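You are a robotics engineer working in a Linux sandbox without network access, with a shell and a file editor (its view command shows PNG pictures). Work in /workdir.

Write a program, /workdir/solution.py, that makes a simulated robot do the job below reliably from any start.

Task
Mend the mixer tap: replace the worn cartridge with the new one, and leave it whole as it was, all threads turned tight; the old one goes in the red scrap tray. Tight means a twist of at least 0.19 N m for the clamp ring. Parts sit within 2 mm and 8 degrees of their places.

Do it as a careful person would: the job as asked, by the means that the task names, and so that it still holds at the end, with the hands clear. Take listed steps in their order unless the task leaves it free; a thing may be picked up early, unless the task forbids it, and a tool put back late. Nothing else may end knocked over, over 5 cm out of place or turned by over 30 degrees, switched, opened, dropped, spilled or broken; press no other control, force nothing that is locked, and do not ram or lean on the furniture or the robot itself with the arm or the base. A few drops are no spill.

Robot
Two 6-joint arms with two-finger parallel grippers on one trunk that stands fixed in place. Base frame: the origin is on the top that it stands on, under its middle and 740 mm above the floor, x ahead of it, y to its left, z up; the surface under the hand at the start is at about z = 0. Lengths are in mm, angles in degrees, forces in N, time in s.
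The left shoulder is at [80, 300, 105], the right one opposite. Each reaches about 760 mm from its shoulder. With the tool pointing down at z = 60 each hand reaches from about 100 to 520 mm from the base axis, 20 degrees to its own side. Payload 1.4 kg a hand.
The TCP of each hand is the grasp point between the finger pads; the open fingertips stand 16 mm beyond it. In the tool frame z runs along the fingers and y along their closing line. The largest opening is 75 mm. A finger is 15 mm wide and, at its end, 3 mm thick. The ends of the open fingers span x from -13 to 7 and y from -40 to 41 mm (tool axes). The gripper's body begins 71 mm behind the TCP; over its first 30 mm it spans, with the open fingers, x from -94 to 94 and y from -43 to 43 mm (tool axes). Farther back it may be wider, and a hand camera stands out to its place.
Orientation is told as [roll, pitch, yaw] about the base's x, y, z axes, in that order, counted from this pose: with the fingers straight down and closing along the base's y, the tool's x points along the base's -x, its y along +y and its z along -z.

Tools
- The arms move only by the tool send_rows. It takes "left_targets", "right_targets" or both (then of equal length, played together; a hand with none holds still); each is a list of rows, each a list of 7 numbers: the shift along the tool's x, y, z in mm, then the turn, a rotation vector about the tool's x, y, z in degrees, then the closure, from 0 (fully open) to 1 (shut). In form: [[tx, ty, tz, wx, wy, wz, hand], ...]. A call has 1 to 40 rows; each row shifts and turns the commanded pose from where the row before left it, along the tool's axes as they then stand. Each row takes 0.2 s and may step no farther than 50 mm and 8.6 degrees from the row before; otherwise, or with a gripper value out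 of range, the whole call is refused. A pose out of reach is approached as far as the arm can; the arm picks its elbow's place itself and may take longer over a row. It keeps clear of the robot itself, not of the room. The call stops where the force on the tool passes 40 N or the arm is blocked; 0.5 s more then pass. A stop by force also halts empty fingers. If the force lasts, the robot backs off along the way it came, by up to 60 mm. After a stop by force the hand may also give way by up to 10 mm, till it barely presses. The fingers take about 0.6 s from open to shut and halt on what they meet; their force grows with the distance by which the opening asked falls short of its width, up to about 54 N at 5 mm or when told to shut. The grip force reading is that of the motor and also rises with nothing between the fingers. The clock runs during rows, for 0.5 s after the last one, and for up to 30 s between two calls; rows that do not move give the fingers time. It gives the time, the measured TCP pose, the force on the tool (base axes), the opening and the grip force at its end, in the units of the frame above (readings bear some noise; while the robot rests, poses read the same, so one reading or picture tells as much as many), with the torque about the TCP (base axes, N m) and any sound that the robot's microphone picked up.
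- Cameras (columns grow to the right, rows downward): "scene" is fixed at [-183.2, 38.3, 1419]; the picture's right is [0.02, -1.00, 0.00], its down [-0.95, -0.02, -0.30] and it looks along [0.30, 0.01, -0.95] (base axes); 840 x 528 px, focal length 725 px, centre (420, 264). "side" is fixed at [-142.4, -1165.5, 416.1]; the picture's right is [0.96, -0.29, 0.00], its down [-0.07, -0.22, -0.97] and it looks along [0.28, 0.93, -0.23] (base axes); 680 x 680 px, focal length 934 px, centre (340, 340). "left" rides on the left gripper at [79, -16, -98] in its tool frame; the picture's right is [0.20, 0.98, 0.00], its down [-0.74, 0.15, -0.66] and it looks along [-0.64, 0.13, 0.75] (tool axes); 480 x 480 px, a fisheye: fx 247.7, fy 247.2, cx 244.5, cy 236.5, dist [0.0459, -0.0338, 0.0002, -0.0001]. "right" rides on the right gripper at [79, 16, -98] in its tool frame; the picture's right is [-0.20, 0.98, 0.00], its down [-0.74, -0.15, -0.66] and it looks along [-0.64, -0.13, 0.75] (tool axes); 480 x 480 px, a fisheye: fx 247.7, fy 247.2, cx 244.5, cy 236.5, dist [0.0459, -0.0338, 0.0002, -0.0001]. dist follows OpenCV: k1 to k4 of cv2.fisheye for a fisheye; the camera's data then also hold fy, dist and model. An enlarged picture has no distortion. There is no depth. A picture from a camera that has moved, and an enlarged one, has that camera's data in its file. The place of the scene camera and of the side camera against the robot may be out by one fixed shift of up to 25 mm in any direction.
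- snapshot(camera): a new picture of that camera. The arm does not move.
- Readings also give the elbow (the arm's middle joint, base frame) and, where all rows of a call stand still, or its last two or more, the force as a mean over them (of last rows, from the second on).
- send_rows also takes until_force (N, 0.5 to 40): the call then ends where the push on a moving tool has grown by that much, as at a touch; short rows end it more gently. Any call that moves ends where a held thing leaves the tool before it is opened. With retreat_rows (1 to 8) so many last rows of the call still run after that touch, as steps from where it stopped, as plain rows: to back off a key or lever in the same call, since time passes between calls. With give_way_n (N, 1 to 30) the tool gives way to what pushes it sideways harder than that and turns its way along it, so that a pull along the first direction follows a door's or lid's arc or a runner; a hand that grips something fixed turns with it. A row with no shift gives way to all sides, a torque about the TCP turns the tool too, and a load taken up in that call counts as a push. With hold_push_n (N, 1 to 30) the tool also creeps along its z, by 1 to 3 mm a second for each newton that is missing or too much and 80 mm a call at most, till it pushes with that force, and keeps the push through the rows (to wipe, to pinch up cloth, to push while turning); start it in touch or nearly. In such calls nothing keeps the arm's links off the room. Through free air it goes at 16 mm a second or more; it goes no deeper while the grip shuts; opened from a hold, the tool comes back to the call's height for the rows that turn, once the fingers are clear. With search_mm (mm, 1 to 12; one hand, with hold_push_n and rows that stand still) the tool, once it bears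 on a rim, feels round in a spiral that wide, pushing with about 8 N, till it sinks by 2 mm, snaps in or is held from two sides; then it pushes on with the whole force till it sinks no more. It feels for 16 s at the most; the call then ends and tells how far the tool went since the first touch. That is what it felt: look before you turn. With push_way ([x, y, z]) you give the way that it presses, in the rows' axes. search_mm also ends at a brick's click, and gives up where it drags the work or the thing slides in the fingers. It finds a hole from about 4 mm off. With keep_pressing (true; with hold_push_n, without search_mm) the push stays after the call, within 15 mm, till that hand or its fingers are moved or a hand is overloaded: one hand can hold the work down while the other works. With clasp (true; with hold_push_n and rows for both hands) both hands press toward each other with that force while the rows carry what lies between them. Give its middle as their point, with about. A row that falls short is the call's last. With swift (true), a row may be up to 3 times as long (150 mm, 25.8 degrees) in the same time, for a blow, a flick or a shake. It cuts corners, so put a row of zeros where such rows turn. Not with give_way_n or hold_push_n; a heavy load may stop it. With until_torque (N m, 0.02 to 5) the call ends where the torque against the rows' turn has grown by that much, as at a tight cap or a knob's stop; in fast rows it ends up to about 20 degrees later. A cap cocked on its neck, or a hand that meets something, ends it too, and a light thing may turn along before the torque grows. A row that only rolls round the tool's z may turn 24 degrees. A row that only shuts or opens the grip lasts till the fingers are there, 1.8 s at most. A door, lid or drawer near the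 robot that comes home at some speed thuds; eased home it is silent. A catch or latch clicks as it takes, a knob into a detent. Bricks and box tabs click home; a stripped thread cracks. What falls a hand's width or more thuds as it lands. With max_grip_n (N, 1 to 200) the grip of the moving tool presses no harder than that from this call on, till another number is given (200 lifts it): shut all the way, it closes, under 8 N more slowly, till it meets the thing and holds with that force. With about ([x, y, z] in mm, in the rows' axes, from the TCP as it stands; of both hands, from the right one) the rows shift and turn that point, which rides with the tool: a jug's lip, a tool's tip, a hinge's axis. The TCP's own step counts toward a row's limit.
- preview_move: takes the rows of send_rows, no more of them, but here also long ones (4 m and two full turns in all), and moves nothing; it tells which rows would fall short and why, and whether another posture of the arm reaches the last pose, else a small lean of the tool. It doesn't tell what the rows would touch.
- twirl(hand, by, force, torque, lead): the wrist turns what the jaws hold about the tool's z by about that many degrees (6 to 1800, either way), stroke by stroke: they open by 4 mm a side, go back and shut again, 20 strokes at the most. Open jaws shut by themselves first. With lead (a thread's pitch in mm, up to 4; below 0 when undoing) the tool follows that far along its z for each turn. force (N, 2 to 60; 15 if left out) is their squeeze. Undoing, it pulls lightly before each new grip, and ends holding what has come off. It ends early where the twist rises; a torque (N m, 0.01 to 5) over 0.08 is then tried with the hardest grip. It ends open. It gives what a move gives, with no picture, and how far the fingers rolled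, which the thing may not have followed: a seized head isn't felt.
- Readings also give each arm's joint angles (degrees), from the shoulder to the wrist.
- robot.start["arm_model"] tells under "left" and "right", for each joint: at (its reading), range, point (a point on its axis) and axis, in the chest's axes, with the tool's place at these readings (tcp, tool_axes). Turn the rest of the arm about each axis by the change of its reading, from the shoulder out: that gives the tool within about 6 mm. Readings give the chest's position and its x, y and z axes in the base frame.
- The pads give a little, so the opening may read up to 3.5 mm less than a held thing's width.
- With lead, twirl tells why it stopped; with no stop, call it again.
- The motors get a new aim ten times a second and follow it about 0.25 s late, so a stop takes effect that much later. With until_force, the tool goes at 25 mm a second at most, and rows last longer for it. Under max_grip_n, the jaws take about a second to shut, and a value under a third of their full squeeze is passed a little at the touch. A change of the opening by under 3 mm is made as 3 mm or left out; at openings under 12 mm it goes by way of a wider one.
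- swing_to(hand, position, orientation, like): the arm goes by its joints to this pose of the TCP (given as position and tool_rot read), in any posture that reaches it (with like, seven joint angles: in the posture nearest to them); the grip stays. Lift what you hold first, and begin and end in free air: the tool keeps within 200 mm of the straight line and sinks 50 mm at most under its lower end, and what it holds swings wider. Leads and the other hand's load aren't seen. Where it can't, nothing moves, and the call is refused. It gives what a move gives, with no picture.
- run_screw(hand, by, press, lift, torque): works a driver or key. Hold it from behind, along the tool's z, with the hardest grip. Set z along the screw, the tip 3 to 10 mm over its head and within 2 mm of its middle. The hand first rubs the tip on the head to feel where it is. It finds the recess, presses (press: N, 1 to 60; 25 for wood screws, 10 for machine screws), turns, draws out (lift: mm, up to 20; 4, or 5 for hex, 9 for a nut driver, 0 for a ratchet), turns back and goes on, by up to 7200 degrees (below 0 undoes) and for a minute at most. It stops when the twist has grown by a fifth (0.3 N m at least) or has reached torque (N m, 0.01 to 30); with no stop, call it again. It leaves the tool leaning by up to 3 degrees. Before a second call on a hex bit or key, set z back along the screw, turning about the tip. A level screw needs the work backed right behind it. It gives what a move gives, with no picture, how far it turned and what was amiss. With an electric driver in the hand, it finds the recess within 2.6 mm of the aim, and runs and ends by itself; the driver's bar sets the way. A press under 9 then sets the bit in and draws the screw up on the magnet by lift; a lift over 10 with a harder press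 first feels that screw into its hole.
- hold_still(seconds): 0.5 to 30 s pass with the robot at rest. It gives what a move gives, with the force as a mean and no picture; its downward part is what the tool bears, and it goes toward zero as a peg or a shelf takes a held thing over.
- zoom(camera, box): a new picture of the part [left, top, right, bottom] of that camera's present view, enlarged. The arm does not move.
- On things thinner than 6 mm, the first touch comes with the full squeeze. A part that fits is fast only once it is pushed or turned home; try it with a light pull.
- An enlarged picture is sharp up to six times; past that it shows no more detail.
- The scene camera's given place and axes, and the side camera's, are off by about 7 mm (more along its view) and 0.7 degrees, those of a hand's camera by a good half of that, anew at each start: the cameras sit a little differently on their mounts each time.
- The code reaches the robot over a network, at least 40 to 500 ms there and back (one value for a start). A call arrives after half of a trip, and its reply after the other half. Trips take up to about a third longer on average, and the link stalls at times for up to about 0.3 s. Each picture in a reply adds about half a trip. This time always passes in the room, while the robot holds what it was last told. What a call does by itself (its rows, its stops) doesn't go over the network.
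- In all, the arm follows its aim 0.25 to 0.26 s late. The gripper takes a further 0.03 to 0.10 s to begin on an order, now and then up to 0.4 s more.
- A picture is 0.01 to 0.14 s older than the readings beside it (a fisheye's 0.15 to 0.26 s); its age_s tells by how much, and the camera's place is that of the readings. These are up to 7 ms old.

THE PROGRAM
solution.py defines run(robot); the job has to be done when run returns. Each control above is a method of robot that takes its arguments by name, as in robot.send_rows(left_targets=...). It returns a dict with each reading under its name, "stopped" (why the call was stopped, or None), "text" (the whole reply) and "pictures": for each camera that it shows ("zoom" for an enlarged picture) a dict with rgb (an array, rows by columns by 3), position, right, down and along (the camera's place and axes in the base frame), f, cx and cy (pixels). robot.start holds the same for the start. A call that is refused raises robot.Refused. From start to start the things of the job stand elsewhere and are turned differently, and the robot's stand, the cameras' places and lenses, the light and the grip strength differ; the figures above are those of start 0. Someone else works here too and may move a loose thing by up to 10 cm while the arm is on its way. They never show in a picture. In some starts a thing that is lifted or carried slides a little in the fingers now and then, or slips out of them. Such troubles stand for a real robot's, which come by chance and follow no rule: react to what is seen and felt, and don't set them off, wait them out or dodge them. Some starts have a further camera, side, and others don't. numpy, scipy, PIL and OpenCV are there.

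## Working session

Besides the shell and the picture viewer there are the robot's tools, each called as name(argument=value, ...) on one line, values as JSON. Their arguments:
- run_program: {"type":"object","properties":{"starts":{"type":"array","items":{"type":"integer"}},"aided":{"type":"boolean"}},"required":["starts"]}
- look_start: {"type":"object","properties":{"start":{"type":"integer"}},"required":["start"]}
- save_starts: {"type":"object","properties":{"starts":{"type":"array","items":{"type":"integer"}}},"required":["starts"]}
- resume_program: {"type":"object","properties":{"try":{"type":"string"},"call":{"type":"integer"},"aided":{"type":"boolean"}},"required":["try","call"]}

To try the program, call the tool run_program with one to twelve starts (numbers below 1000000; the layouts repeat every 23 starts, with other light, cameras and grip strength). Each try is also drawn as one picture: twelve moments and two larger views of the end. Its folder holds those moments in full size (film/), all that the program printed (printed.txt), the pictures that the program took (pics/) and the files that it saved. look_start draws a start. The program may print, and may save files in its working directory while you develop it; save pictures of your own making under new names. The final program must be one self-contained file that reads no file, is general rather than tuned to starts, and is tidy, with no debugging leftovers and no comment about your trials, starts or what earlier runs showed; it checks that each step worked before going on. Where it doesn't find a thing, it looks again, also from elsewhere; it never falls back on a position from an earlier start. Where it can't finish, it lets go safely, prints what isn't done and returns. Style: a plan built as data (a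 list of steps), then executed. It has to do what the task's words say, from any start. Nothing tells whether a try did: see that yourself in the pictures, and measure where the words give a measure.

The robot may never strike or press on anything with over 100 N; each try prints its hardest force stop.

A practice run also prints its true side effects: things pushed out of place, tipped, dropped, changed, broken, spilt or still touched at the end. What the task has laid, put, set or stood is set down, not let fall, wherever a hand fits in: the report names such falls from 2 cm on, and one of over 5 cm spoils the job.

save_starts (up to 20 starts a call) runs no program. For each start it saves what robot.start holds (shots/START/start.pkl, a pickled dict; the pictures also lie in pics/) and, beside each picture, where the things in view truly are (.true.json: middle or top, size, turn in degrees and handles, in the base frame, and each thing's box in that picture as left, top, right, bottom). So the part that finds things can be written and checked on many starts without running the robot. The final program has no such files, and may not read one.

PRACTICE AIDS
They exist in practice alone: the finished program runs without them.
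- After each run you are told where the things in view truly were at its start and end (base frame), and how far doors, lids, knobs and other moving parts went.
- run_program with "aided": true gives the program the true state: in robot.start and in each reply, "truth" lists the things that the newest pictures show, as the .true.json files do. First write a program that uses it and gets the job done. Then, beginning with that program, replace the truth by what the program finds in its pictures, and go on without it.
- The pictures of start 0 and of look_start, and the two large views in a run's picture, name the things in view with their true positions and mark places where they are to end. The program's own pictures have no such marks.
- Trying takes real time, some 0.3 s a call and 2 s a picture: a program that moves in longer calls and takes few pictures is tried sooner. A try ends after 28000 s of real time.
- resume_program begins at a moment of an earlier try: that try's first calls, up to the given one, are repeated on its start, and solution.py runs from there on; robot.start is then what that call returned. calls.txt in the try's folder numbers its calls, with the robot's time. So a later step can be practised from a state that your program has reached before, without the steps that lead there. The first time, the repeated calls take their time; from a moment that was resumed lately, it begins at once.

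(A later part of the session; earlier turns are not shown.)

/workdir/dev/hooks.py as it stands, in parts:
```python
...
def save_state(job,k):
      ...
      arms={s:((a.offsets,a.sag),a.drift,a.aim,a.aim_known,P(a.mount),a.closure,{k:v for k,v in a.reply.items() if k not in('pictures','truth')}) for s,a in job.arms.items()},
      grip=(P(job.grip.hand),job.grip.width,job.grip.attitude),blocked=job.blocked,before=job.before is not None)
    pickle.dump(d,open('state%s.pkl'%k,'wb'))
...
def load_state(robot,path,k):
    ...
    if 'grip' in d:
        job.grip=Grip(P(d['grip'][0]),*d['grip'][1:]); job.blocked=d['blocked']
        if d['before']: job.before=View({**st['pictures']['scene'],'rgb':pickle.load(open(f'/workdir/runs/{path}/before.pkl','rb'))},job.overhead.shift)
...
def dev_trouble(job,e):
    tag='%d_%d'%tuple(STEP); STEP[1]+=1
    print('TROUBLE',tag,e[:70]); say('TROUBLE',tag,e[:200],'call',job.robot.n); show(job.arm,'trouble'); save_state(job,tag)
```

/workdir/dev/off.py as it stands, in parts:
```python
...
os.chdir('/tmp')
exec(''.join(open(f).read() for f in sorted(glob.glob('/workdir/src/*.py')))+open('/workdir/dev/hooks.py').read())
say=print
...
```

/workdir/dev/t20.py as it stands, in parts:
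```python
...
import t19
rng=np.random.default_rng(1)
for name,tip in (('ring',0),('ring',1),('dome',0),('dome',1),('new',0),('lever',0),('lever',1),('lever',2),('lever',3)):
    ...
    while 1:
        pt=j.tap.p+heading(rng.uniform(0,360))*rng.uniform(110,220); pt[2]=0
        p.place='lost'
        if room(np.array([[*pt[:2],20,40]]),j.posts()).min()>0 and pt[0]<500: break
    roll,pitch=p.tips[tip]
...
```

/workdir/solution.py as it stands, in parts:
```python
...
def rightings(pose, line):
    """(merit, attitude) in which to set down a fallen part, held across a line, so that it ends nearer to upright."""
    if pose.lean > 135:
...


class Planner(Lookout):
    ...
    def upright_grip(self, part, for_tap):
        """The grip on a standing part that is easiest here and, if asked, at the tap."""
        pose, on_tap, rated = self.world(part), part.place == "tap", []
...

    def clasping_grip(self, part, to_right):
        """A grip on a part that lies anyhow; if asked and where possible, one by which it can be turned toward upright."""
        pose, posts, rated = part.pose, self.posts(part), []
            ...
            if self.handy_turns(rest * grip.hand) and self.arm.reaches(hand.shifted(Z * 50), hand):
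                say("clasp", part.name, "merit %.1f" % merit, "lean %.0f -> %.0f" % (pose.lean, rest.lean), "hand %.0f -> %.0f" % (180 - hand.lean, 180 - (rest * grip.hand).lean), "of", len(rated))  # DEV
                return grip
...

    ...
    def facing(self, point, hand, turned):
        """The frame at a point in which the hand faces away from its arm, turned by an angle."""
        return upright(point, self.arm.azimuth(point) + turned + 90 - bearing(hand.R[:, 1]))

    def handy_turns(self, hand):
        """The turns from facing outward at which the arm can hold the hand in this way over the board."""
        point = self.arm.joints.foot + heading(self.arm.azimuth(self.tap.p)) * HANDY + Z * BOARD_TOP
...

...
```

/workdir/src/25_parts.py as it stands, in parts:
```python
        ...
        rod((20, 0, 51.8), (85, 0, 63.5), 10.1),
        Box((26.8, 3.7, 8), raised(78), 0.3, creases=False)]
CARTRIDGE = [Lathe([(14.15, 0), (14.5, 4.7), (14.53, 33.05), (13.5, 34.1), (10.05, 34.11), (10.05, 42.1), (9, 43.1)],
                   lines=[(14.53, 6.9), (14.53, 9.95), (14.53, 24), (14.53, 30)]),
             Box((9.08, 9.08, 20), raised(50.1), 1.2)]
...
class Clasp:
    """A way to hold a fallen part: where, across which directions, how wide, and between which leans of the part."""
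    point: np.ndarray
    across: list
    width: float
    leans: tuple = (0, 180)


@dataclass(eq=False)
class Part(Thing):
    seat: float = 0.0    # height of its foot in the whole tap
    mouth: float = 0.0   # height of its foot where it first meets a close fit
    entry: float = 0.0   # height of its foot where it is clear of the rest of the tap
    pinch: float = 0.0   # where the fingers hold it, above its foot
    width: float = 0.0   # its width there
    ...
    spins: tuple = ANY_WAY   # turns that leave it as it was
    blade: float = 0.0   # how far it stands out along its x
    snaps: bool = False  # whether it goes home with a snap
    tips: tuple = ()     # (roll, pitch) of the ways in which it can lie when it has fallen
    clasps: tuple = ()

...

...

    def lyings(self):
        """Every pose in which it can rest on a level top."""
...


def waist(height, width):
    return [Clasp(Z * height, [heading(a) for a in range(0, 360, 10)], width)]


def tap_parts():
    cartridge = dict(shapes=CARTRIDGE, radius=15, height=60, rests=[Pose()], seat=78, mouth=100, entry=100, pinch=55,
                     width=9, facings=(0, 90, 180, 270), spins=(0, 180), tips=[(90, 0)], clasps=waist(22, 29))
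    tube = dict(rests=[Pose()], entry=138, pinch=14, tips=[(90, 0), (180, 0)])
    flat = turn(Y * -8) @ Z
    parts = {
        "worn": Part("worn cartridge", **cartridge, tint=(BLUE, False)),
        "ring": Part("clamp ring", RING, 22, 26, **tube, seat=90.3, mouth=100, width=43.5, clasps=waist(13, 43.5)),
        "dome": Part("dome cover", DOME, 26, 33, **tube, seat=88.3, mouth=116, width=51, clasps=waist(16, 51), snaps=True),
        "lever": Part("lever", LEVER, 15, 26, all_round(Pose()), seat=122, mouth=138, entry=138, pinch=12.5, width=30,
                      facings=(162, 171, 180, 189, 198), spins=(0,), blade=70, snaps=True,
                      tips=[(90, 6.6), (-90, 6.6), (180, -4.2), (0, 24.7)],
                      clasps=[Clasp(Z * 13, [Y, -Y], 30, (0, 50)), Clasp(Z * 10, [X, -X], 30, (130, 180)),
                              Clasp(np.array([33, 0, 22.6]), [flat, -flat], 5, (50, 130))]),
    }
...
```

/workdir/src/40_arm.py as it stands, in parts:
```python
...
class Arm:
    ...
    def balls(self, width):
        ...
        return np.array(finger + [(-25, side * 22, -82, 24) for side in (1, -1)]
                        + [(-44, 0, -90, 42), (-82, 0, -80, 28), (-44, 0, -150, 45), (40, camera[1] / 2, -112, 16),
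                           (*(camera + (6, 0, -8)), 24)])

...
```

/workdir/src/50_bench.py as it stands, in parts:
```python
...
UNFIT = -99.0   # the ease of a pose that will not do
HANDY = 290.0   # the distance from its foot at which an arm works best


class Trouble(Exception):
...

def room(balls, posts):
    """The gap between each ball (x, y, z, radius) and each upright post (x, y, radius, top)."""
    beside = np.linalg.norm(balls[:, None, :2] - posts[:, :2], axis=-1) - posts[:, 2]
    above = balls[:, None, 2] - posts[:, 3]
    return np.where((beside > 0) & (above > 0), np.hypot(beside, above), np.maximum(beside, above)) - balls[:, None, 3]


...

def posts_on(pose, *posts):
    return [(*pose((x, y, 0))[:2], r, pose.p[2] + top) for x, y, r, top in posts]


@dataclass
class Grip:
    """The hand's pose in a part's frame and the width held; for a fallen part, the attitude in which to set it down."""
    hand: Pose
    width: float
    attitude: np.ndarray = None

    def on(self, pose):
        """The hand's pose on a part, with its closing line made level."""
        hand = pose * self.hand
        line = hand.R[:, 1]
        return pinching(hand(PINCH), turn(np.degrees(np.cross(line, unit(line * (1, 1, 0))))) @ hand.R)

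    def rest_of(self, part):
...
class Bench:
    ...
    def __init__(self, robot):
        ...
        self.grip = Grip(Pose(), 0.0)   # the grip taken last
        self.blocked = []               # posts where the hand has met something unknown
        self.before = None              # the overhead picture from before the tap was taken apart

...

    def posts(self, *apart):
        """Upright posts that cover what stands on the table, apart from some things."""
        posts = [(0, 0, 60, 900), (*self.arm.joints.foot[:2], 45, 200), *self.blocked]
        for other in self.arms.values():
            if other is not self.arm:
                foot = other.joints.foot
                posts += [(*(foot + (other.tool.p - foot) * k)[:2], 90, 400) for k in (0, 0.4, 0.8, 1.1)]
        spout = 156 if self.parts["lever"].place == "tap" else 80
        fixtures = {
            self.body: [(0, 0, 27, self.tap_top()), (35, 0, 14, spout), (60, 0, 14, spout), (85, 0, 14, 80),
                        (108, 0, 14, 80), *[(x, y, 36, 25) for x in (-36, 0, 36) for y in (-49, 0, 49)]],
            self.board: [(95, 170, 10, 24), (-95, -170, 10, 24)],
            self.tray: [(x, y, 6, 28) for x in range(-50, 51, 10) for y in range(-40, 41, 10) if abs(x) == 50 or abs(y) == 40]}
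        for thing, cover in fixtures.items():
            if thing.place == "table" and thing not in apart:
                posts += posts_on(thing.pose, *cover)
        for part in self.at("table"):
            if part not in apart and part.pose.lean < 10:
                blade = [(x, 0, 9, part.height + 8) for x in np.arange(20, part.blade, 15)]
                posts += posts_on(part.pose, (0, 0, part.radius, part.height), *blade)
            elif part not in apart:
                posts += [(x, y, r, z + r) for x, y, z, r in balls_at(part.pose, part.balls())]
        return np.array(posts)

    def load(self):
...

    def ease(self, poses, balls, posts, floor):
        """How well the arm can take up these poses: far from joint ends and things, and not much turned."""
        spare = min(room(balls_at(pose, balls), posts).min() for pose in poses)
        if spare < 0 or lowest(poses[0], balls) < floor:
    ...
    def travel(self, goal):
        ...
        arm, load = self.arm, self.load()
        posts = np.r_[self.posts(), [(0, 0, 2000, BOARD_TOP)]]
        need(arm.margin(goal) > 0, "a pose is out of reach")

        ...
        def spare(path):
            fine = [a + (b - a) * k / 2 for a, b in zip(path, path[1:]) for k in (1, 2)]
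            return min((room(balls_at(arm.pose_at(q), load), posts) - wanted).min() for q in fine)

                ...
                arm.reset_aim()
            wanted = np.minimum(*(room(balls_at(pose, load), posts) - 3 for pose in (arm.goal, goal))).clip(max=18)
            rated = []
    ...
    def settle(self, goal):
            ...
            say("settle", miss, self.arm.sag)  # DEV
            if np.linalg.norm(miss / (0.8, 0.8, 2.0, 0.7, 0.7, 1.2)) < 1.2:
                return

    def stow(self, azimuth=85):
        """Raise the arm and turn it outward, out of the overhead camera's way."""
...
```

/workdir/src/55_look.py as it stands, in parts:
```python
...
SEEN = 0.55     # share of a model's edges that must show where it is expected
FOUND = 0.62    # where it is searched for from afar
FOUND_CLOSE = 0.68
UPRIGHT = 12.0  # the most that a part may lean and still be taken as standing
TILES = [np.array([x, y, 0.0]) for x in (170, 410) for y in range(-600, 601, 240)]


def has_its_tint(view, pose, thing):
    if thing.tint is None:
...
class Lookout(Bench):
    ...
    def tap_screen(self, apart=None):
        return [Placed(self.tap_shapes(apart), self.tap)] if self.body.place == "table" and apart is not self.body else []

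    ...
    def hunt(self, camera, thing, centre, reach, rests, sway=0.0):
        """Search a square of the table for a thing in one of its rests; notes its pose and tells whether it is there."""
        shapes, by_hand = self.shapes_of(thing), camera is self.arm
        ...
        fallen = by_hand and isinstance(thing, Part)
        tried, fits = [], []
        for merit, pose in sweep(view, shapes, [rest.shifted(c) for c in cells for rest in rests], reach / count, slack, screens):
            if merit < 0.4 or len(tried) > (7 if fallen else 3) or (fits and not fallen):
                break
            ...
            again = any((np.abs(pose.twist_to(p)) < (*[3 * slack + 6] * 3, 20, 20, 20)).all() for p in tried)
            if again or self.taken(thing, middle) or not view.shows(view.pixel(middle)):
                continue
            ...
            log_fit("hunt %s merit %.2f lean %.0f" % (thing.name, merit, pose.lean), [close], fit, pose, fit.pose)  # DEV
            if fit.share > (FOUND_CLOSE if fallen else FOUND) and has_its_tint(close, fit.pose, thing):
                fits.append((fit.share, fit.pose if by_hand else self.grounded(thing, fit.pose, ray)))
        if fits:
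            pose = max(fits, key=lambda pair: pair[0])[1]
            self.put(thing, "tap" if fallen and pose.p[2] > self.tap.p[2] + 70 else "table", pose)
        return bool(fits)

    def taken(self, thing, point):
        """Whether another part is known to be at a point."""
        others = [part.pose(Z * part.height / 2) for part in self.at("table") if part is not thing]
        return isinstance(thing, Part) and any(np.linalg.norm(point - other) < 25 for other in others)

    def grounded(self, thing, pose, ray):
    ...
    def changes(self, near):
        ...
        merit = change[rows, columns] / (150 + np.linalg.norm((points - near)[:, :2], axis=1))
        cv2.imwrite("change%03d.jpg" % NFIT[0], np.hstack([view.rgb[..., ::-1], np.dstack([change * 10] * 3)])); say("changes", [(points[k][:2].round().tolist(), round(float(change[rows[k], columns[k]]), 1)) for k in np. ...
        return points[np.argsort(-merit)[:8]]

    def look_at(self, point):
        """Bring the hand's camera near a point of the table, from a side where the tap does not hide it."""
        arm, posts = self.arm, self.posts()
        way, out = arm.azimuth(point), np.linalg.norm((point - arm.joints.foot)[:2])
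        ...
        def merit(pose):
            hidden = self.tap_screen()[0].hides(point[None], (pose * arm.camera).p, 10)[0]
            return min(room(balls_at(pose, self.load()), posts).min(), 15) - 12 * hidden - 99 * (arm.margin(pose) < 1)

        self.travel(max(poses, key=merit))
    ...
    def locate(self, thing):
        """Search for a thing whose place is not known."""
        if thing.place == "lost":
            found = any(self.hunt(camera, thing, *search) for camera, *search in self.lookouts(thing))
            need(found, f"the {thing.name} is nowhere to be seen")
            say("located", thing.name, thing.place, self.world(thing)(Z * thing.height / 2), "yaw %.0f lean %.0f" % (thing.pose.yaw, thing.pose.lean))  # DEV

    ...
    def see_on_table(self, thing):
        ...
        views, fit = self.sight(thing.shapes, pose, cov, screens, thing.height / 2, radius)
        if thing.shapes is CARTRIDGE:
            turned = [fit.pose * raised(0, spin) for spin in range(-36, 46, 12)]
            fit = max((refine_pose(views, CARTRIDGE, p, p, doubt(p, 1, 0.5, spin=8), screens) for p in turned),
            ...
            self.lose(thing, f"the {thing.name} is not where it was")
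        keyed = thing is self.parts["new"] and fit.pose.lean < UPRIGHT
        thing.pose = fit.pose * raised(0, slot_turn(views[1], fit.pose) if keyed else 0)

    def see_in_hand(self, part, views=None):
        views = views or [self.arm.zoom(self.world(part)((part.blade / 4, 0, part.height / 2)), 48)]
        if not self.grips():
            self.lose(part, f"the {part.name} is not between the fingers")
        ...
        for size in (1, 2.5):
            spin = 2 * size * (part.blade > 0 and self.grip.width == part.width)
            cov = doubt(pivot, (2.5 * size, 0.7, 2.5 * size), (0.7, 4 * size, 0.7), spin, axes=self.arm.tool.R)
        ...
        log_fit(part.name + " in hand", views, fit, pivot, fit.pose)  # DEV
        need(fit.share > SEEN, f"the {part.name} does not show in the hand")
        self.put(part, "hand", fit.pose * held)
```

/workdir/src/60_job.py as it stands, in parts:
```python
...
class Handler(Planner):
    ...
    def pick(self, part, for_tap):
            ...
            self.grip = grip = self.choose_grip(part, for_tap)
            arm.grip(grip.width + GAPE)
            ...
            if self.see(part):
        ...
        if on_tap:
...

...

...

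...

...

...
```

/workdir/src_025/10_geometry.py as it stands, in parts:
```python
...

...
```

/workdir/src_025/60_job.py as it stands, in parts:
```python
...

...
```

```bash
cd /workdir && cp -r src src_026 && python3 - <<'EOF'
import re
def sub(path, pairs):
    s=open(path).read()
    for a,b in pairs:
        assert s.count(a)==1,(path,a,s.count(a))
        s=s.replace(a,b)
    open(path,'w').write(s)

sub('src/10_geometry.py',[('''def wrap(angle''','''def swivel(a, b):
    """The least turn that takes one direction to another."""
    axis = np.cross(a, b)
    return turn(unit(axis) * np.degrees(np.arctan2(np.linalg.norm(axis), a @ b)))


def wrap(angle''')])

sub('src/25_parts.py',[
('''        Box((26.8, 3.7, 8), raised(78), 0.3, creases=False)]
''','''        Box((26.8, 3.7, 8), raised(78), 0.3, creases=False)]
SPOUT_TIP = Box((36, 23, 42), Pose((100, 0, 55)), 10)
'''),
('''    """A way to hold a fallen part: where, across which directions, how wide, and between which leans of the part."""
    point: np.ndarray
    across: list
    width: float
    leans: tuple = (0, 180)
''','''    """A way to hold a fallen part: where, across which directions, how wide, and between which leans of the part."""
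    point: np.ndarray
    across: list
    width: float
    leans: tuple = (0, 180)
    rights: bool = False   # whether the part can be turned toward upright by it

    def lines(self, pose):
        """The most nearly level directions across which it can close on a part at a pose."""
        lines = np.r_[self.across, np.negative(self.across)] @ pose.R.T
        slopes = np.abs(lines[:, 2])
        return lines[(slopes < min(0.4, slopes.min() + 0.1)) & (self.leans[0] <= pose.lean <= self.leans[1])]
'''),
('''    blade: float = 0.0   # how far it stands out along its x
''','''    blade: float = 0.0   # how far it stands out along its x
    stands: float = 12.0     # the most that it may lean and still be gripped as if upright
'''),
('''def waist(height, width):
    return [Clasp(Z * height, [heading(a) for a in range(0, 360, 10)], width)]
''','''def round_clasps(waist, width, length):
    return [Clasp(Z * waist, [heading(a) for a in range(0, 180, 10)], width, rights=True), Clasp(Z * length / 2, [Z], length)]


def lever_clasps():
    blade, face = np.array([33, 0, 22.6]), turn(Y * -8) @ Z
    return [Clasp(Z * 13, [heading(a) for a in (72, 90, 108)], 30, (0, 50), rights=True), Clasp(blade, [Y], 14, (0, 50)),
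            Clasp(blade, [face], 5, (50, 130), rights=True), Clasp(Z * 12, [Z], 24, (50, 130)),
            Clasp(Z * 8, [X], 30, (130, 180), rights=True), Clasp(Z * 8, [heading(a) for a in range(0, 180, 20)], 30, (130, 180))]
'''),
('''tips=[(90, 0)], clasps=waist(22, 29))''','''tips=[(90, 0)], clasps=round_clasps(22, 29, 60))'''),
('''    flat = turn(Y * -8) @ Z
''',''),
('''seat=90.3, mouth=100, width=43.5, clasps=waist(13, 43.5)),''','''seat=90.3, mouth=100, width=43.5,
                     clasps=round_clasps(13, 43.5, 26)),'''),
('''seat=88.3, mouth=116, width=51, clasps=waist(16, 51), snaps=True),''','''seat=88.3, mouth=116, width=51, snaps=True,
                     clasps=round_clasps(16, 51, 33)),'''),
('''blade=70, snaps=True,
                      tips=[(90, 6.6), (-90, 6.6), (180, -4.2), (0, 24.7)],
                      clasps=[Clasp(Z * 13, [Y, -Y], 30, (0, 50)), Clasp(Z * 10, [X, -X], 30, (130, 180)),
                              Clasp(np.array([33, 0, 22.6]), [flat, -flat], 5, (50, 130))]),''','''blade=70, stands=35, snaps=True,
                      tips=[(90, 6.6), (-90, 6.6), (180, -4.2), (0, 24.7)], clasps=lever_clasps()),'''),
('''    def lyings(self):''','''    def underside(self, pose):
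        return pose.p[2] - self.resting(pose.R).p[2]

    def lyings(self):'''),
])

sub('src/40_arm.py',[('(-82, 0, -80, 28)','(-82, 0, -80, 32)'),('(*(camera + (6, 0, -8)), 24)','(*(camera + (6, 0, -8)), 18)')])

sub('src/50_bench.py',[
('''def room(balls, posts):
    """The gap between each ball (x, y, z, radius) and each upright post (x, y, radius, top)."""
    beside = np.linalg.norm(balls[:, None, :2] - posts[:, :2], axis=-1) - posts[:, 2]
    above = balls[:, None, 2] - posts[:, 3]
    return np.where((beside > 0) & (above > 0), np.hypot(beside, above), np.maximum(beside, above)) - balls[:, None, 3]
''','''def block(pose, x, y, radius, top, length=0.0, width=0.0):
    """An upright obstacle at a point of a pose: all within a radius of a rectangle with these half sides, up to a top."""
    return (*pose((x, y, 0))[:2], *heading(pose.yaw)[:2], length, width, radius, pose.p[2] + top)


def post(x, y, radius, top):
    return block(Pose(), x, y, radius, top)


def room(balls, blocks):
    """The gap between each ball (x, y, z, radius) and each block."""
    def beyond(a, b):
        return np.hypot(a.clip(0), b.clip(0)) + np.maximum(a, b).clip(max=0)

    x, y, cos, sin, length, width, radius, top = blocks.T
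    dx, dy = balls[:, :1] - x, balls[:, 1:2] - y
    beside = beyond(np.abs(cos * dx + sin * dy) - length, np.abs(cos * dy - sin * dx) - width) - radius
    return beyond(beside, balls[:, 2:3] - top) - balls[:, 3:]
'''),
('''def posts_on(pose, *posts):
    return [(*pose((x, y, 0))[:2], r, pose.p[2] + top) for x, y, r, top in posts]


''',''),
('''    """The hand's pose in a part's frame and the width held; for a fallen part, the attitude in which to set it down."""
    hand: Pose
    width: float
    attitude: np.ndarray = None
''','''    """The hand's pose in a part's frame and the width held; for a fallen part, the attitude in which to set it down."""
    hand: Pose
    width: float
    gape: float = GAPE
    attitude: np.ndarray = None

    @property
    def opening(self):
        return min(self.width + self.gape, FULL_OPENING)
'''),
('''        line = hand.R[:, 1]
        return pinching(hand(PINCH), turn(np.degrees(np.cross(line, unit(line * (1, 1, 0))))) @ hand.R)
''','''        return pinching(hand(PINCH), swivel(hand.R[:, 1], hand.R[:, 1] * (1, 1, 0)) @ hand.R)

    def squared(self, pose):
        """Where a part at a pose in the hand's frame ends when the fingers shut on it."""
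        point, R = self.hand(PINCH), swivel(pose.R @ self.hand.R[:, 1], Y) @ pose.R
        return Pose(pose(point) * (1, 0, 1) - R @ point, R)
'''),
('''HANDY = 290.0   # the distance from its foot at which an arm works best
''','''HANDY = 290.0   # the distance from its foot at which an arm works best
GAPE = 22.0     # by how much the fingers open beyond a part's width, where there is room
'''),
('''        self.blocked = []               # posts where the hand has met something unknown
''','''        self.blocked = []               # blocks where the hand has met something unknown
        self.troubles = 0               # how often the present step has failed
'''),
('''    def posts(self, *apart):
        """Upright posts that cover what stands on the table, apart from some things."""
        posts = [(0, 0, 60, 900), (*self.arm.joints.foot[:2], 45, 200), *self.blocked]
''','''    def blocks(self, apart=None, over=BOARD_TOP):
        """Blocks that cover what stands higher than a level, apart from one thing."""
        blocks = [post(0, 0, 60, 900), post(*self.arm.joints.foot[:2], 45, 200), *self.blocked]
'''),
('''                posts += [(*(foot + (other.tool.p - foot) * k)[:2], 90, 400) for k in (0, 0.4, 0.8, 1.1)]
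        spout = 156 if self.parts["lever"].place == "tap" else 80
        fixtures = {
            self.body: [(0, 0, 27, self.tap_top()), (35, 0, 14, spout), (60, 0, 14, spout), (85, 0, 14, 80),
                        (108, 0, 14, 80), *[(x, y, 36, 25) for x in (-36, 0, 36) for y in (-49, 0, 49)]],
            self.board: [(95, 170, 10, 24), (-95, -170, 10, 24)],
            self.tray: [(x, y, 6, 28) for x in range(-50, 51, 10) for y in range(-40, 41, 10) if abs(x) == 50 or abs(y) == 40]}
        for thing, cover in fixtures.items():
            if thing.place == "table" and thing not in apart:
                posts += posts_on(thing.pose, *cover)
        for part in self.at("table"):
            if part not in apart and part.pose.lean < 10:
                blade = [(x, 0, 9, part.height + 8) for x in np.arange(20, part.blade, 15)]
                posts += posts_on(part.pose, (0, 0, part.radius, part.height), *blade)
            elif part not in apart:
                posts += [(x, y, r, z + r) for x, y, z, r in balls_at(part.pose, part.balls())]
        return np.array(posts)
''','''                blocks += [post(*(foot + (other.tool.p - foot) * k)[:2], 90, 400) for k in (0, 0.4, 0.8, 1.1)]
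        blade = [(35, 0, 14, 156, 25)] if self.parts["lever"].place == "tap" else []
        covers = {
            self.body: [(0, 0, 27, self.tap_top()), (65, 0, 13, 79, 42), (0, 0, 5, PLATE_TOP, 58, 71), *blade],
            self.board: [(0, 0, 0, BOARD_TOP, 150, 280), (95, 170, 10, 24), (-95, -170, 10, 24)],
            self.tray: [(54, 0, 2, 28, 0, 44), (-54, 0, 2, 28, 0, 44), (0, 44, 2, 28, 54), (0, -44, 2, 28, 54)]}
        for part in self.at("table"):
            if part.pose.lean < 10:
                covers[part] = [(0, 0, part.radius, part.height), (part.blade / 2, 0, 9, part.height + 5, part.blade / 2)]
            elif part is not apart:
                blocks += [post(x, y, r, z + r) for x, y, z, r in balls_at(part.pose, part.balls())]
        for thing, cover in covers.items():
            if thing.place == "table" and thing is not apart:
                blocks += [block(thing.pose, *piece) for piece in cover]
        return np.array([b for b in blocks if b[-1] > over + 4])
'''),
('''    def ease(self, poses, balls, posts, floor):''','''    def ease(self, poses, balls, blocks, floor):'''),
('''min(room(balls_at(pose, balls), posts).min() for pose in poses)''','''min(room(balls_at(pose, balls), blocks).min() for pose in poses)'''),
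('''        posts = np.r_[self.posts(), [(0, 0, 2000, BOARD_TOP)]]
        need(arm.margin(goal) > 0, "a pose is out of reach")''','''        blocks = np.r_[self.blocks(), [post(0, 0, 2000, BOARD_TOP)]]
        need(arm.margin(goal) > 0, OUT_OF_REACH)'''),
('''(room(balls_at(arm.pose_at(q), load), posts) - wanted)''','''(room(balls_at(arm.pose_at(q), load), blocks) - wanted)'''),
('''(room(balls_at(pose, load), posts) - 3 for''','''(room(balls_at(pose, load), blocks) - 3 for'''),
('''            if np.linalg.norm(miss / (0.8, 0.8, 2.0, 0.7, 0.7, 1.2)) < 1.2:
                return
''','''            if np.linalg.norm(miss / (0.8, 0.8, 2.0, 0.7, 0.7, 1.2)) < 1.2:
                return
        need(np.linalg.norm(miss[:3]) < 6, "something holds the hand back")
'''),
])

sub('src/55_look.py',[
('''FOUND = 0.62    # where it is searched for from afar
FOUND_CLOSE = 0.68
UPRIGHT = 12.0  # the most that a part may lean and still be taken as standing
''','''FOUND = 0.62    # where it is searched for
SURE = 0.77     # where a part that may lie anyhow is to be believed on one look
'''),
('''        return [Placed(self.tap_shapes(apart), self.tap)] if self.body.place == "table" and apart is not self.body else []''',
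'''        known = self.body.place == "table" and apart is not self.body
        return [Placed([*self.tap_shapes(apart), SPOUT_TIP], self.tap)] if known else []'''),
('''in one of its rests; notes its pose and tells whether it is there."""''','''in one of its rests; gives the best (share, pose), or (0, None)."""'''),
('''        tried, fits = [], []''','''        tried, finds = [], []'''),
('''or (fits and not fallen):''','''or (finds and not fallen):'''),
('''if again or self.taken(thing, middle) or''','''if again or self.taken(thing, pose) or'''),
('''            if fit.share > (FOUND_CLOSE if fallen else FOUND) and has_its_tint(close, fit.pose, thing):
                fits.append((fit.share, fit.pose if by_hand else self.grounded(thing, fit.pose, ray)))
        if fits:
            pose = max(fits, key=lambda pair: pair[0])[1]
            self.put(thing, "tap" if fallen and pose.p[2] > self.tap.p[2] + 70 else "table", pose)
        return bool(fits)

    def taken(self, thing, point):
        """Whether another part is known to be at a point."""
        others = [part.pose(Z * part.height / 2) for part in self.at("table") if part is not thing]
        return isinstance(thing, Part) and any(np.linalg.norm(point - other) < 25 for other in others)
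''','''            if fit.share > FOUND and has_its_tint(close, fit.pose, thing):
                finds.append((fit.share, fit.pose if by_hand else self.grounded(thing, fit.pose, ray)))
        return best_of(finds)

    def taken(self, thing, pose):
        """Whether a part at a pose would be where another part is known to be."""
        for other in self.at("table") if isinstance(thing, Part) else ():
            a, b = balls_at(pose, thing.balls())[:, None], balls_at(other.pose, other.balls())
            if other is not thing and (np.linalg.norm(a[..., :3] - b[:, :3], axis=-1) < a[..., 3] + b[:, 3] - 16).any():
                return True
        return False
'''),
('''def has_its_tint(''','''def best_of(finds):
    return max(finds, key=lambda find: find[0], default=(0.0, None))


def alike(part, a, b):
    return np.abs(balls_at(a, part.balls()) - balls_at(b, part.balls())).max() < 8 and a.R[:, 2] @ b.R[:, 2] > 0.9


def has_its_tint('''),
('''np.dstack([change * 10] * 3)]))''','''np.dstack([(change * 8).astype(np.uint8)] * 3)]))'''),
('''    def look_at(self, point):
        """Bring the hand's camera near a point of the table, from a side where the tap does not hide it."""
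        arm, posts = self.arm, self.posts()''','''    def look_at(self, point, anew=False):
        """Bring the hand's camera near a point, from a side where the tap does not hide it; anew: from another side."""
        arm, blocks = self.arm, self.blocks()'''),
('''            return min(room(balls_at(pose, self.load()), posts).min(), 15) - 12 * hidden - 99 * (arm.margin(pose) < 1)
''','''            stale = anew and pose.R[:, 1] @ arm.tool.R[:, 1] > 0.8
            return min(room(balls_at(pose, self.load()), blocks).min(), 15) - 12 * (hidden + 0.9 * stale) - 99 * (arm.margin(pose) < 1)
'''),
('''        """Search for a thing whose place is not known."""
        if thing.place == "lost":
            found = any(self.hunt(camera, thing, *search) for camera, *search in self.lookouts(thing))
            need(found, f"the {thing.name} is nowhere to be seen")
            say(''','''        """Search for a thing whose place is not known; a doubtful part is looked at again from another side."""
        if thing.place != "lost":
            return
        finds = []
        for camera, centre, reach, rests in self.lookouts(thing):
            share, pose = self.hunt(camera, thing, centre, reach, rests)
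            if pose and share < SURE and camera is self.arm and isinstance(thing, Part):
                middle = pose(Z * thing.height / 2)
                self.look_at(middle, anew=True)
                second = self.hunt(camera, thing, middle, min(reach, 20), rests)
                finds += [(share, pose), second]
                pose = second[1] if second[0] > SURE or (second[1] and alike(thing, pose, second[1])) else None
            if pose:
                break
        pose = pose or best_of(finds)[1]
        need(pose, f"the {thing.name} is nowhere to be seen")
        self.put(thing, "tap" if isinstance(thing, Part) and pose.p[2] > self.tap.p[2] + 70 else "table", pose)
        say('''),
('''        if thing.shapes is CARTRIDGE:
            turned''','''        keyed = thing.shapes is CARTRIDGE and pose.lean < thing.stands
        if keyed:
            turned'''),
('''        keyed = thing is self.parts["new"] and fit.pose.lean < UPRIGHT
''',''),
('''    def see_in_hand(self, part, views=None):
''','''    def see_in_hand(self, part, views=None):
        """Look how the held part sits between the fingers; tells whether it showed."""
'''),
('''spin = 2 * size * (''','''spin = 2.5 * size * ('''),
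('''        need(fit.share > SEEN, f"the {part.name} does not show in the hand")
        self.put(part, "hand", fit.pose * held)
''','''        if fit.share > SEEN:
            self.put(part, "hand", fit.pose * held)
        return fit.share > SEEN
'''),
])
EOF
cat > src/58_grips.py <<'EOF'
# ---------------------------------------------------------------- choosing grips and spots

PULL = 70.0      # how far the soft arm may have to aim upward to draw a part off the tap
CROSSWISE = 75   # turned so far from facing outward, the hand can tilt fully both ways to stand a part up


def rightings(pose, line):
    """(merit, attitude) in which to set down a fallen part, held across a line, so that it ends nearer to upright."""
    if pose.lean > 135:
        return [(40 - short, turn(way * line * (90 - short)) @ pose.R) for way in (1, -1) for short in (0, 5, 10)]
    axis = unit(np.cross(pose.R[:, 2], Z))
    return [(40 - short / 2, turn(axis * (pose.lean - short)) @ pose.R) for short in range(0, 25, 6) if short < pose.lean / 2]


class Planner(Lookout):
    def best_first(self, rated):
        """Entries (merit, ...) by merit, stirred the more the oftener the step has failed, so that a new try differs."""
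        stir = np.random.default_rng(self.troubles).uniform(0, 5 * max(0, self.troubles - 1), len(rated))
        return [rated[k] for k in np.argsort(-stir - [entry[0] for entry in rated], kind="stable")]

    def placings(self, pose, spins, hand, rise, balls, blocks, floor):
        """The like placings of a part as (ease, pose); hand is the hand's pose in its frame."""
        natural = self.arm.azimuth(pose.p) - bearing((pose * hand).R[:, 1]) + 90
        poses = [pose * raised(0, spin) for spin in spins if abs(wrap(spin - natural)) < 112]
        return [(self.ease([p * hand, (p * hand).shifted(Z * rise)], balls, blocks, floor), p) for p in poses] or [(UNFIT, pose)]

    def tap_placing(self, part, hand):
        balls, rise = self.arm.balls(part.width + GAPE), max(45, part.entry + 16 - part.seat)
        return best_of(self.placings(self.tap * raised(part.seat), part.spins, hand, rise, balls, self.blocks(self.body), 0))

    def upright_grip(self, part, for_tap):
        """The grip on a standing part that is easiest here and, if asked, at the tap."""
        pose, on_tap, rated = self.world(part), part.place == "tap", []
        floor = part.underside(pose)
        balls, blocks = self.arm.balls(part.width + GAPE), self.blocks(self.body if on_tap else part, floor)
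        rise = PULL if on_tap else 35
        for facing in part.facings:
            for tilt in (20, 28, 36, 10, 0):
                hand = pinching(Z * part.pinch, attitude(facing, tilt))
                limit = self.tap_placing(part, hand)[0] if for_tap else np.inf
                rated += [(min(ease, limit) - abs(tilt - 20) / 6, placing, hand)
                          for ease, placing in self.placings(pose, part.spins, hand, rise, balls, blocks, floor)
                          if min(ease, limit) > UNFIT]
        for ease, placing, hand in self.best_first(rated)[:12]:
            if self.arm.reaches((placing * hand).shifted(Z * rise), (placing * hand).shifted(-Z * 4)):
                say("grip", part.name, "ease %.1f" % ease, "tilt %.0f" % (180 - hand.lean), "off %.0f" % wrap(bearing((placing * hand).R[:, 1]) - 90 - self.arm.azimuth(pose.p)))  # DEV
                self.put(part, part.place, placing)
                return Grip(hand, part.width)
        return None

    def clasp_hands(self, part, clasp, line, floor):
        """(ease, gape, pose) with which the hand can close on a part across a line."""
        blocks, gapes = self.blocks(part, floor), {g: self.arm.balls(min(clasp.width + g, FULL_OPENING)) for g in (GAPE, 10)}
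        for tilt in range(-42, 55, 6):
            hand = pinching(part.pose(clasp.point), attitude(bearing(line) - 90, tilt))
            for gape, balls in gapes.items():
                ease = self.ease([hand, hand.shifted(Z * 50)], balls, blocks, floor)
                if ease > UNFIT:
                    yield ease - abs(tilt - 10) / 12 - (GAPE - gape) / 3, gape, hand
                    break

    def clasping_grip(self, part, to_right):
        """A grip on a part that lies anyhow; if asked and where possible, one by which it can be turned toward upright."""
        pose, floor, rated = part.pose, part.underside(part.pose), []
        for clasp in part.clasps:
            balls = self.arm.balls(clasp.width + GAPE)
            for line in clasp.lines(pose):
                ends = [(0, pose.R)] + (rightings(pose, line) if to_right and clasp.rights else [])
                rests = [(merit, part.resting(R)) for merit, R in ends]
                for ease, gape, hand in self.clasp_hands(part, clasp, line, floor):
                    rated += [(ease + merit, rest, Grip(pose.inv * hand, clasp.width, gape, rest.R)) for merit, rest in rests
                              if not merit or lowest(rest * pose.inv * hand, balls) > 1]
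        for merit, rest, grip in self.best_first(rated)[:150]:
            hand = grip.on(pose)
            if self.handy_turns(rest * grip.hand) and self.arm.reaches(hand.shifted(Z * 50), hand):
                say("clasp", part.name, "merit %.1f" % merit, "w %d+%d" % (grip.width, grip.gape), "lean %.0f -> %.0f" % (pose.lean, rest.lean), "hand %.0f -> %.0f" % (180 - hand.lean, 180 - (rest * grip.hand).lean), "of", len(rated))  # DEV
                return grip
        return None

    def choose_grip(self, part, for_tap):
        grip = None
        if part.place == "tap" or part.pose.lean < part.stands:
            grip = (for_tap and self.upright_grip(part, True)) or self.upright_grip(part, False)
        if not grip and part.place == "table":
            grip = self.clasping_grip(part, for_tap)
        need(grip, f"the {part.name} is out of reach")
        return grip

    def facing(self, point, hand, turned):
        """The frame at a point in which the hand faces away from its arm, turned by an angle."""
        return upright(point, self.arm.azimuth(point) + turned + 90 - bearing(self.level_line(hand)))

    @staticmethod
    def level_line(hand):
        return hand.R[:, 1]

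    def handy_turns(self, hand):
        """The turns from facing outward at which the arm can hold the hand in this way over the board."""
        point = self.arm.joints.foot + heading(self.arm.azimuth(self.tap.p)) * HANDY + Z * BOARD_TOP
        return [turned for turned in range(-180, 180, 15) if self.arm.margin(self.facing(point, hand, turned) * hand) > 8]

    def free_spot(self, part):
        """A pose on the board, well back from the table's far edge, where the held part and the hand have room."""
        arm, blocks, load, rated = self.arm, self.blocks(), self.load(), []
        rest = self.grip.rest_of(part)
        hand = rest * part.pose.inv
        wanted = 0 if self.grip.attitude is None else CROSSWISE
        turns = sorted(self.handy_turns(hand) or [0], key=lambda turned: abs(abs(turned) - wanted))[:5]
        for point in self.board.pose([(x, y, BOARD_TOP) for x in range(-105, 106, 15) for y in range(-225, 226, 15)]):
            if self.floor(point, part) < self.board.pose.p[2] + BOARD_TOP + 1:
                reach = np.linalg.norm(point - arm.joints.foot)
                effort = (np.linalg.norm(point - self.tap.p) + abs(reach - HANDY) + point[0]) / 12
                for turned in turns:
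                    spot = self.facing(point, hand, turned)
                    spare = room(balls_at(spot * hand, load), blocks).min()
                    if spare > 8:
                        rated.append((min(spare, 45) - effort - abs(abs(turned) - wanted) / 3, spot))
        for _, spot in self.best_first(rated)[:200]:
            poses = [(spot * hand).shifted(by) for by in (-Z * 14, Z * 50, (spot * hand).R[:, 2] * -30)]
            if min(map(arm.margin, poses)) > 5 and arm.reaches(poses[0]):
                return spot * rest
        raise Trouble("the board has no free spot")

    def tray_spot(self, part):
        rest, blocks = self.grip.rest_of(part), self.blocks()
        balls = np.r_[self.arm.balls(self.grip.opening), balls_at(part.pose, part.balls() * (1, 1, 1, 0.7))]
        spots = {x: self.tray.pose * upright((x, 0, TRAY_FLOOR)) for x in (0, -22, 22)}
        return best_of([(ease - abs(x), spot) for x in spots
                        for ease, spot in self.placings(spots[x], ANY_WAY, rest * part.pose.inv, 55, balls, blocks, 0)])[1] * rest

EOF
python3 - <<'EOF'
def sub(path, pairs):
    s=open(path).read()
    for a,b in pairs:
        assert s.count(a)==1,(path,a,s.count(a))
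        s=s.replace(a,b)
    open(path,'w').write(s)
sub('/workdir/src/58_grips.py',[('''bearing(self.level_line(hand)))

    @staticmethod
    def level_line(hand):
        return hand.R[:, 1]
''','''bearing(hand.R[:, 1]))
''')])
sub('/workdir/src/60_job.py',[
('''            arm.grip(grip.width + GAPE)
''','''            arm.grip(grip.opening)
'''),
('''        self.put(part, "hand", self.world(part))
        if on_tap:''','''        part.place, part.pose = "hand", grip.squared(arm.tool.inv * self.world(part))
        if on_tap:'''),
('''        show(arm, "lifted")  # DEV
        self.see_in_hand(part)
''','''        show(arm, "lifted")  # DEV
'''),
('''            if not for_tap or (self.grip.attitude is None and self.tap_placing(part, part.pose.inv)[0] > UNFIT):
                return
            self.lay_aside(part)
        raise Trouble(f"no grip on the {part.name} suits the tap")
''','''            if self.see_in_hand(part) and (not for_tap or self.suits_tap(part)):
                return
            self.lay_aside(part)
        raise Trouble(f"no grip on the {part.name} will do")

    def suits_tap(self, part):
        return self.grip.attitude is None and self.tap_placing(part, part.pose.inv)[0] > UNFIT
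'''),
('''        self.arm.grip(self.grip.width + GAPE)''','''        self.arm.grip(self.grip.opening)'''),
('''        arm = self.arm
        self.see_in_hand(part)
        self.go((spot * part.pose.inv).shifted(Z * 9), shake=True)
''','''        arm, seen = self.arm, self.see_in_hand(part)
        self.go((spot * part.pose.inv).shifted(Z * (9 if seen else 20)), shake=True)
'''),
('''        if above > 8:
            self.blocked.append((*spot.p[:2], 15, spot.p[2] + above))
        need(abs(above) < 8 and self.grips(), f"the {part.name} did not come down on its spot")
        self.put(part, "table", self.world(part))
        self.release()
        if self.grip.attitude is None:
            self.go(self.over(part, arm.goal))
            self.see_on_table(part)
        else:
            self.go(arm.goal.shifted(-arm.goal.R[:, 2] * 30))
            self.go(arm.goal.shifted(Z * 25))
            part.place = "lost"
            self.locate(part)
''','''        if seen and above > 8:
            self.blocked.append(post(*spot.p[:2], 15, spot.p[2] + above))
        need((abs(above) < 8 or not seen) and self.grips(), f"the {part.name} did not come down on its spot")
        stands = seen and self.grip.attitude is None
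        self.put(part, "table" if stands else "lost", self.world(part))
        self.release()
        if stands:
            self.go(self.over(part, arm.goal))
            self.see_on_table(part)
        else:
            self.go(arm.goal.shifted(-arm.goal.R[:, 2] * 30))
            self.go(arm.lifted(arm.goal, arm.goal.p[2] + 25))
            self.locate(part)
'''),
('''    def align(self, part, height, spin):
        """Bring the held part over the tap, with its foot at a height."""
        for _ in range(5):
            self.see_in_hand(part, self.see_tap(focus=height + 5, radius=48))
''','''    def see_over_tap(self, part, focus):
        need(self.see_in_hand(part, self.see_tap(focus=focus, radius=48)), f"the {part.name} does not show in the hand")

    def align(self, part, height, spin):
        """Bring the held part over the tap, with its foot at a height."""
        for _ in range(5):
            self.see_over_tap(part, height + 5)
'''),
('''            self.see_in_hand(part, self.see_tap(focus=home + 20, radius=48))
''','''            self.see_over_tap(part, home + 20)
'''),
('''    def calibrate(self):''','''    def spot_tap(self, camera, sway=0.0):
        """The tap's pose as a camera whose own place is not yet known well shows it."""
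        pose = self.hunt(camera, self.body, self.tap.p, 70, [raised(0, self.tap.yaw)], sway)[1]
        if not pose:
            self.lose(self.body, "the tap is not where it was")
        return pose

    def calibrate(self):'''),
('''        if not self.hunt(arm, self.body, self.tap.p, 70, [raised(0, self.tap.yaw)], sway=3):
            self.lose(self.body, "the tap does not show in the hand's camera")
''','''        self.body.pose = self.spot_tap(arm, sway=3)
'''),
('''        tap = self.tap
        if not self.hunt(self.overhead, self.body, tap.p, 60, [raised(0, tap.yaw)]):
            self.lose(self.body, "the tap does not show from overhead")
        self.overhead.shift += tap.p - self.tap.p
        self.body.pose = tap
''','''        self.overhead.shift += self.tap.p - self.spot_tap(self.overhead).p
'''),
('''        for _ in range(6):
            try:
                if trouble:''','''        for self.troubles in range(7):
            try:
                if trouble:'''),
])
sub('/workdir/dev/hooks.py',[("grip=(P(job.grip.hand),job.grip.width,job.grip.attitude)","grip=(P(job.grip.hand),job.grip.width,job.grip.gape,job.grip.attitude)"),
("job.grip=Grip(P(d['grip'][0]),*d['grip'][1:]); job.blocked=d['blocked']","g=d['grip']; job.grip=Grip(P(g[0]),g[1],*((22.,g[2]) if len(g)==3 else g[2:])); job.blocked=[b for b in d['blocked'] if len(b)==8]"),
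("    print('TROUBLE',tag,e[:70]); say(","    STEP[1]<3 and print('TROUBLE',tag,e[:60]); say(")])
sub('/workdir/dev/t20.py',[("j.posts()","j.blocks()"),("20,40]]","20,R0]]"),("rng=np.random.default_rng(1)","rng=np.random.default_rng(1); R0=26"),("rng.uniform(110,220)","rng.uniform(85,170)")])
EOF
cd /workdir/dev && (timeout 550 python3 t20.py 2>&1 | tail -20)
```

```text
Traceback (most recent call last):
  File "/workdir/dev/t20.py", line 7, in <module>
    j,T=bench(int(rng.integers(23))); p=j.parts[name];
        ~~~~~^^^^^^^^^^^^^^^^^^^^^^^
  File "/workdir/dev/t19.py", line 10, in bench
    r=Rb(); r.start=pickle.load(open(f'shots/{s}/start.pkl','rb')); T=T_(s); j=Job(r); j.arm=j.arms['left' if s==5 else 'right']
                                ~~~~^^^^^^^^^^^^^^^^^^^^^^^^^^^^^
FileNotFoundError: [Errno 2] No such file or directory: 'shots/10/start.pkl'
```

```bash
cd /workdir && python3 - <<'EOF'
s=open('src/60_job.py').read()
s=s.replace('''        for self.troubles in range(7):
            try:''','''        for count in range(7):
            self.troubles = count
            try:''')
open('src/60_job.py','w').write(s)
EOF
(timeout 570 python3 dev/t20.py > v/t20.txt 2>&1 &) ; timeout 570 python3 dev/t19.py 2>&1 | cut -c1-230; sleep 5; cat v/t20.txt
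```

```text
0 l(225,30)d200 d(315,75)d191 tilt4 r(225,-165)d155 tray0 m35 | 11.9/28/-23 13.9/20/4 13.9/20/4 9.9/36/-41 4.3/20/-87 13.9/20/0 13.9/20/0 12.8/20/0 2s
1 l(232,63)d191 d(442,-177)d145 tilt0 r(232,-222)d138 tray0 m42 | 9.9/36/-42 14.0/20/0 14.0/20/0 11.6/28/30 13.0/20/-10 13.5/20/-15 14.0/20/0 11.2/28/-15 2s
2 l(225,10)d173 d(331,18)d188 tilt0 r(279,-293)d136 tray0 m39 | 11.9/28/-23 13.9/20/4 13.9/20/4 9.9/36/-41 9.6/36/44 13.9/20/0 13.9/20/0 13.0/20/-15 2s
3 l(177,21)d172 d(296,36)d172 tilt0 r(375,-241)d161 tray0 m51 | 12.6/28/-2 13.8/20/4 13.8/20/4 12.3/28/-11 13.6/20/6 13.8/20/0 13.8/20/0 13.9/20/0 2s
4 l(233,82)d201 d(338,67)d167 tilt0 r(443,-218)d170 tray0 m33 | 11.8/28/-25 13.9/20/2 13.9/20/2 9.9/36/-43 11.0/28/-20 13.9/20/0 13.9/20/0 13.2/20/0 2s
5 l(279,445)d173 d(358,127)d164 tilt0 r(284,160)d151 tray0 m51 | 12.6/28/-2 13.8/20/7 13.8/20/7 12.4/28/7 11.2/20/-83 13.8/20/0 13.8/20/0 13.9/20/0 1s
6 l(215,71)d178 d(320,87)d171 tilt0 r(430,-195)d167 tray0 m41 | 11.8/28/-26 14.0/20/1 14.0/20/1 9.8/36/-44 11.2/28/12 14.0/20/0 14.0/20/0 13.1/20/-15 2s
7 l(185,-30)d202 d(272,18)d184 tilt0 r(181,44)d256 tray0 m47 | 12.3/28/-12 14.0/20/0 14.0/20/0 11.7/28/-30 12.3/20/48 14.0/20/-0 14.0/20/0 13.6/20/0 2s
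8 l(209,-21)d178 d(204,68)d257 tilt0 r(313,-1)d159 tray0 m50 | 12.5/28/-6 13.8/20/6 13.8/20/6 11.8/28/-24 11.9/20/62 13.8/20/0 13.8/20/0 13.8/20/0 2s
9 l(197,-15)d175 d(272,13)d169 tilt0 r(402,-273)d154 tray0 m46 | 12.5/28/-4 13.8/20/5 13.8/20/5 12.5/28/5 12.9/20/-33 13.8/20/0 13.8/20/0 13.9/20/0 2s
10 l(212,-28)d172 d(287,15)d184 tilt0 r(387,-286)d140 tray0 m49 | 12.6/28/-3 13.8/20/6 13.8/20/6 12.4/28/6 12.3/20/-48 13.8/20/0 13.8/20/0 13.9/20/0 2s
11 l(213,-59)d154 d(267,-7)d157 tilt0 r(368,-285)d141 tray0 m51 | 12.4/28/8 13.9/20/-4 13.9/20/-4 11.8/28/26 12.6/20/-43 12.5/20/45 13.9/20/0 13.7/20/0 2s
12 l(223,48)d172 d(328,57)d181 tilt0 r(343,-243)d144 tray0 m46 | 12.4/28/-8 13.9/20/4 13.9/20/4 11.8/28/-26 13.1/20/2 13.9/20/-0 13.9/20/-0 13.7/20/0 2s
13 l(244,-82)d205 d(333,-62)d181 tilt0 r(273,-350)d152 tray0 m54 | 12.4/28/-8 13.9/20/4 13.9/20/4 11.8/28/-26 12.0/20/58 13.9/20/0 13.9/20/0 13.7/20/0 2s
14 l(304,-286)d160 d(224,27)d172 tilt0 r(396,-374)d265 tray0 m36 | 9.4/36/-49 13.8/20/-7 13.8/20/-7 11.9/28/23 11.2/20/-82 13.8/20/0 13.8/20/0 11.0/28/0 2s
15 l(234,28)d174 d(327,68)d172 tilt0 r(238,103)d233 tray0 m48 | 12.6/28/1 13.9/20/-2 13.9/20/-2 12.1/28/-17 11.2/20/83 13.9/20/-0 13.9/20/0 14.0/20/0 2s
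16 l(155,-31)d158 d(200,9)d128 tilt0 r(358,-211)d163 tray0 m36 | 12.4/28/7 13.8/20/-5 13.8/20/-5 11.8/28/25 12.1/20/55 13.8/20/0 12.2/20/0 13.8/20/0 2s
17 l(187,33)d177 d(337,-237)d152 tilt0 r(232,-237)d174 tray0 m44 | 12.1/28/-16 13.9/20/-4 13.9/20/-4 11.5/28/-34 3.9/20/86 13.5/20/-15 13.9/20/0 13.5/20/0 2s
18 l(293,-329)d193 d(209,16)d166 tilt0 r(352,-405)d279 tray0 m32 | 12.1/28/-17 13.8/20/-5 13.8/20/-5 10.8/28/-35 11.5/28/-27 13.8/20/-0 13.8/20/0 13.4/20/0 2s
19 l(225,30)d183 d(315,75)d182 tilt0 r(270,-240)d157 tray0 m49 | 12.6/28/-3 13.9/20/3 13.9/20/3 12.3/28/-12 12.1/20/54 13.9/20/0 13.9/20/0 13.9/20/0 2s
20 l(245,15)d200 d(385,-276)d149 tilt0 r(347,-13)d185 tray0 m37 | 10.1/36/-35 13.8/20/7 13.8/20/7 10.1/36/37 10.8/28/55 13.8/20/0 13.8/20/0 11.5/28/-15 2s
21 l(210,31)d170 d(315,62)d181 tilt0 r(335,-236)d126 tray0 m48 | 12.5/28/-6 13.8/20/6 13.8/20/6 11.9/28/-24 11.5/20/72 12.3/20/45 13.8/20/0 13.8/20/0 2s
22 l(216,41)d177 d(321,72)d185 tilt0 r(221,-243)d157 tray0 m50 | 11.5/28/-34 13.8/20/-7 13.8/20/-7 11.0/28/38 11.2/28/-42 13.5/20/-15 13.8/20/0 11.8/20/-15 2s
```

```bash
cd /workdir && sed -i 's/min(spare, 45)/min(spare, 38)/' src/58_grips.py; sleep 100; cat v/t20.txt; pgrep -fa t20
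```

```text
ring (90, 0) ['r235:24>OK', 'r285:24>OK', 'r328:18>OK', 'r371:89>18>OK', 'r262:24>OK', 'r474:89>89>24>OK', 'r176:18>OK', 'r386:89>89>6>OK'] 0.9s
ring (180, 0) ['r435:90>90>18>OK', 'r175:90>89>6>OK', 'r160:90>90>18>OK', 'r392:90>12>OK', 'r152:90>18>OK', 'r469:90>24>OK', 'r140:89>12>OK', 'r358:90>OK'] 3.0s
dome (90, 0) ['r479:6>OK', 'r417:6>OK', 'r284:12>OK', 'r260:89>18>OK', 'r350:12>OK', 'r358:89>24>OK', 'r412:0>OK', 'r432:89>89>24>OK'] 1.0s
dome (180, 0) ['r244:89>24>OK', 'r286:95>OK', 'r323:90>6>OK', 'r391:90>90>12>OK', 'r410:89>12>OK', 'r395:90>90>12>OK', 'r338:90>24>OK', 'r269:90>12>OK'] 2.7s
new (90, 0) ['r403:89>0>OK', 'r445:0>OK', 'r277:18>OK', 'r173:89>12>OK', 'r387:24>OK', 'r354:0>OK', 'r390:12>OK', 'r404:89>12>OK'] 0.6s
lever (90, 6.6) ['r194:free spot', 'r160:18>OK', 'r143:18>0>OK', 'r377:18>OK', 'r411: of reach', 'r403:18>0>OK', 'r386:18>0>OK', 'r378:18>OK'] 0.6s
lever (-90, 6.6) ['r382:18>0>OK', 'r466:24>0>OK', 'r369:18>OK', 'r461:89>18>OK', 'r429:18>OK', 'r414:24>0>OK', 'r384:18>OK', 'r356:18>0>OK'] 0.8s
lever (180, -4.2) ['r267:175>94>18>0>OK', 'r434:175>175>94>18>0>', 'r123:94>18>0>OK', 'r258:94>18>0>OK', 'r445:175>94>18>0>OK', 'r449:175>94>18>OK', 'r236:94>18>0>OK', 'r233:175>94>18>0>OK'] 2.9s
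lever (0, 24.7) ['r371:0>OK', 'r183: of reach', 'r411:OK', 'r408:OK', 'r312:0>OK', 'r431:OK', 'r354:0>OK', 'r185:OK'] 0.2s
```

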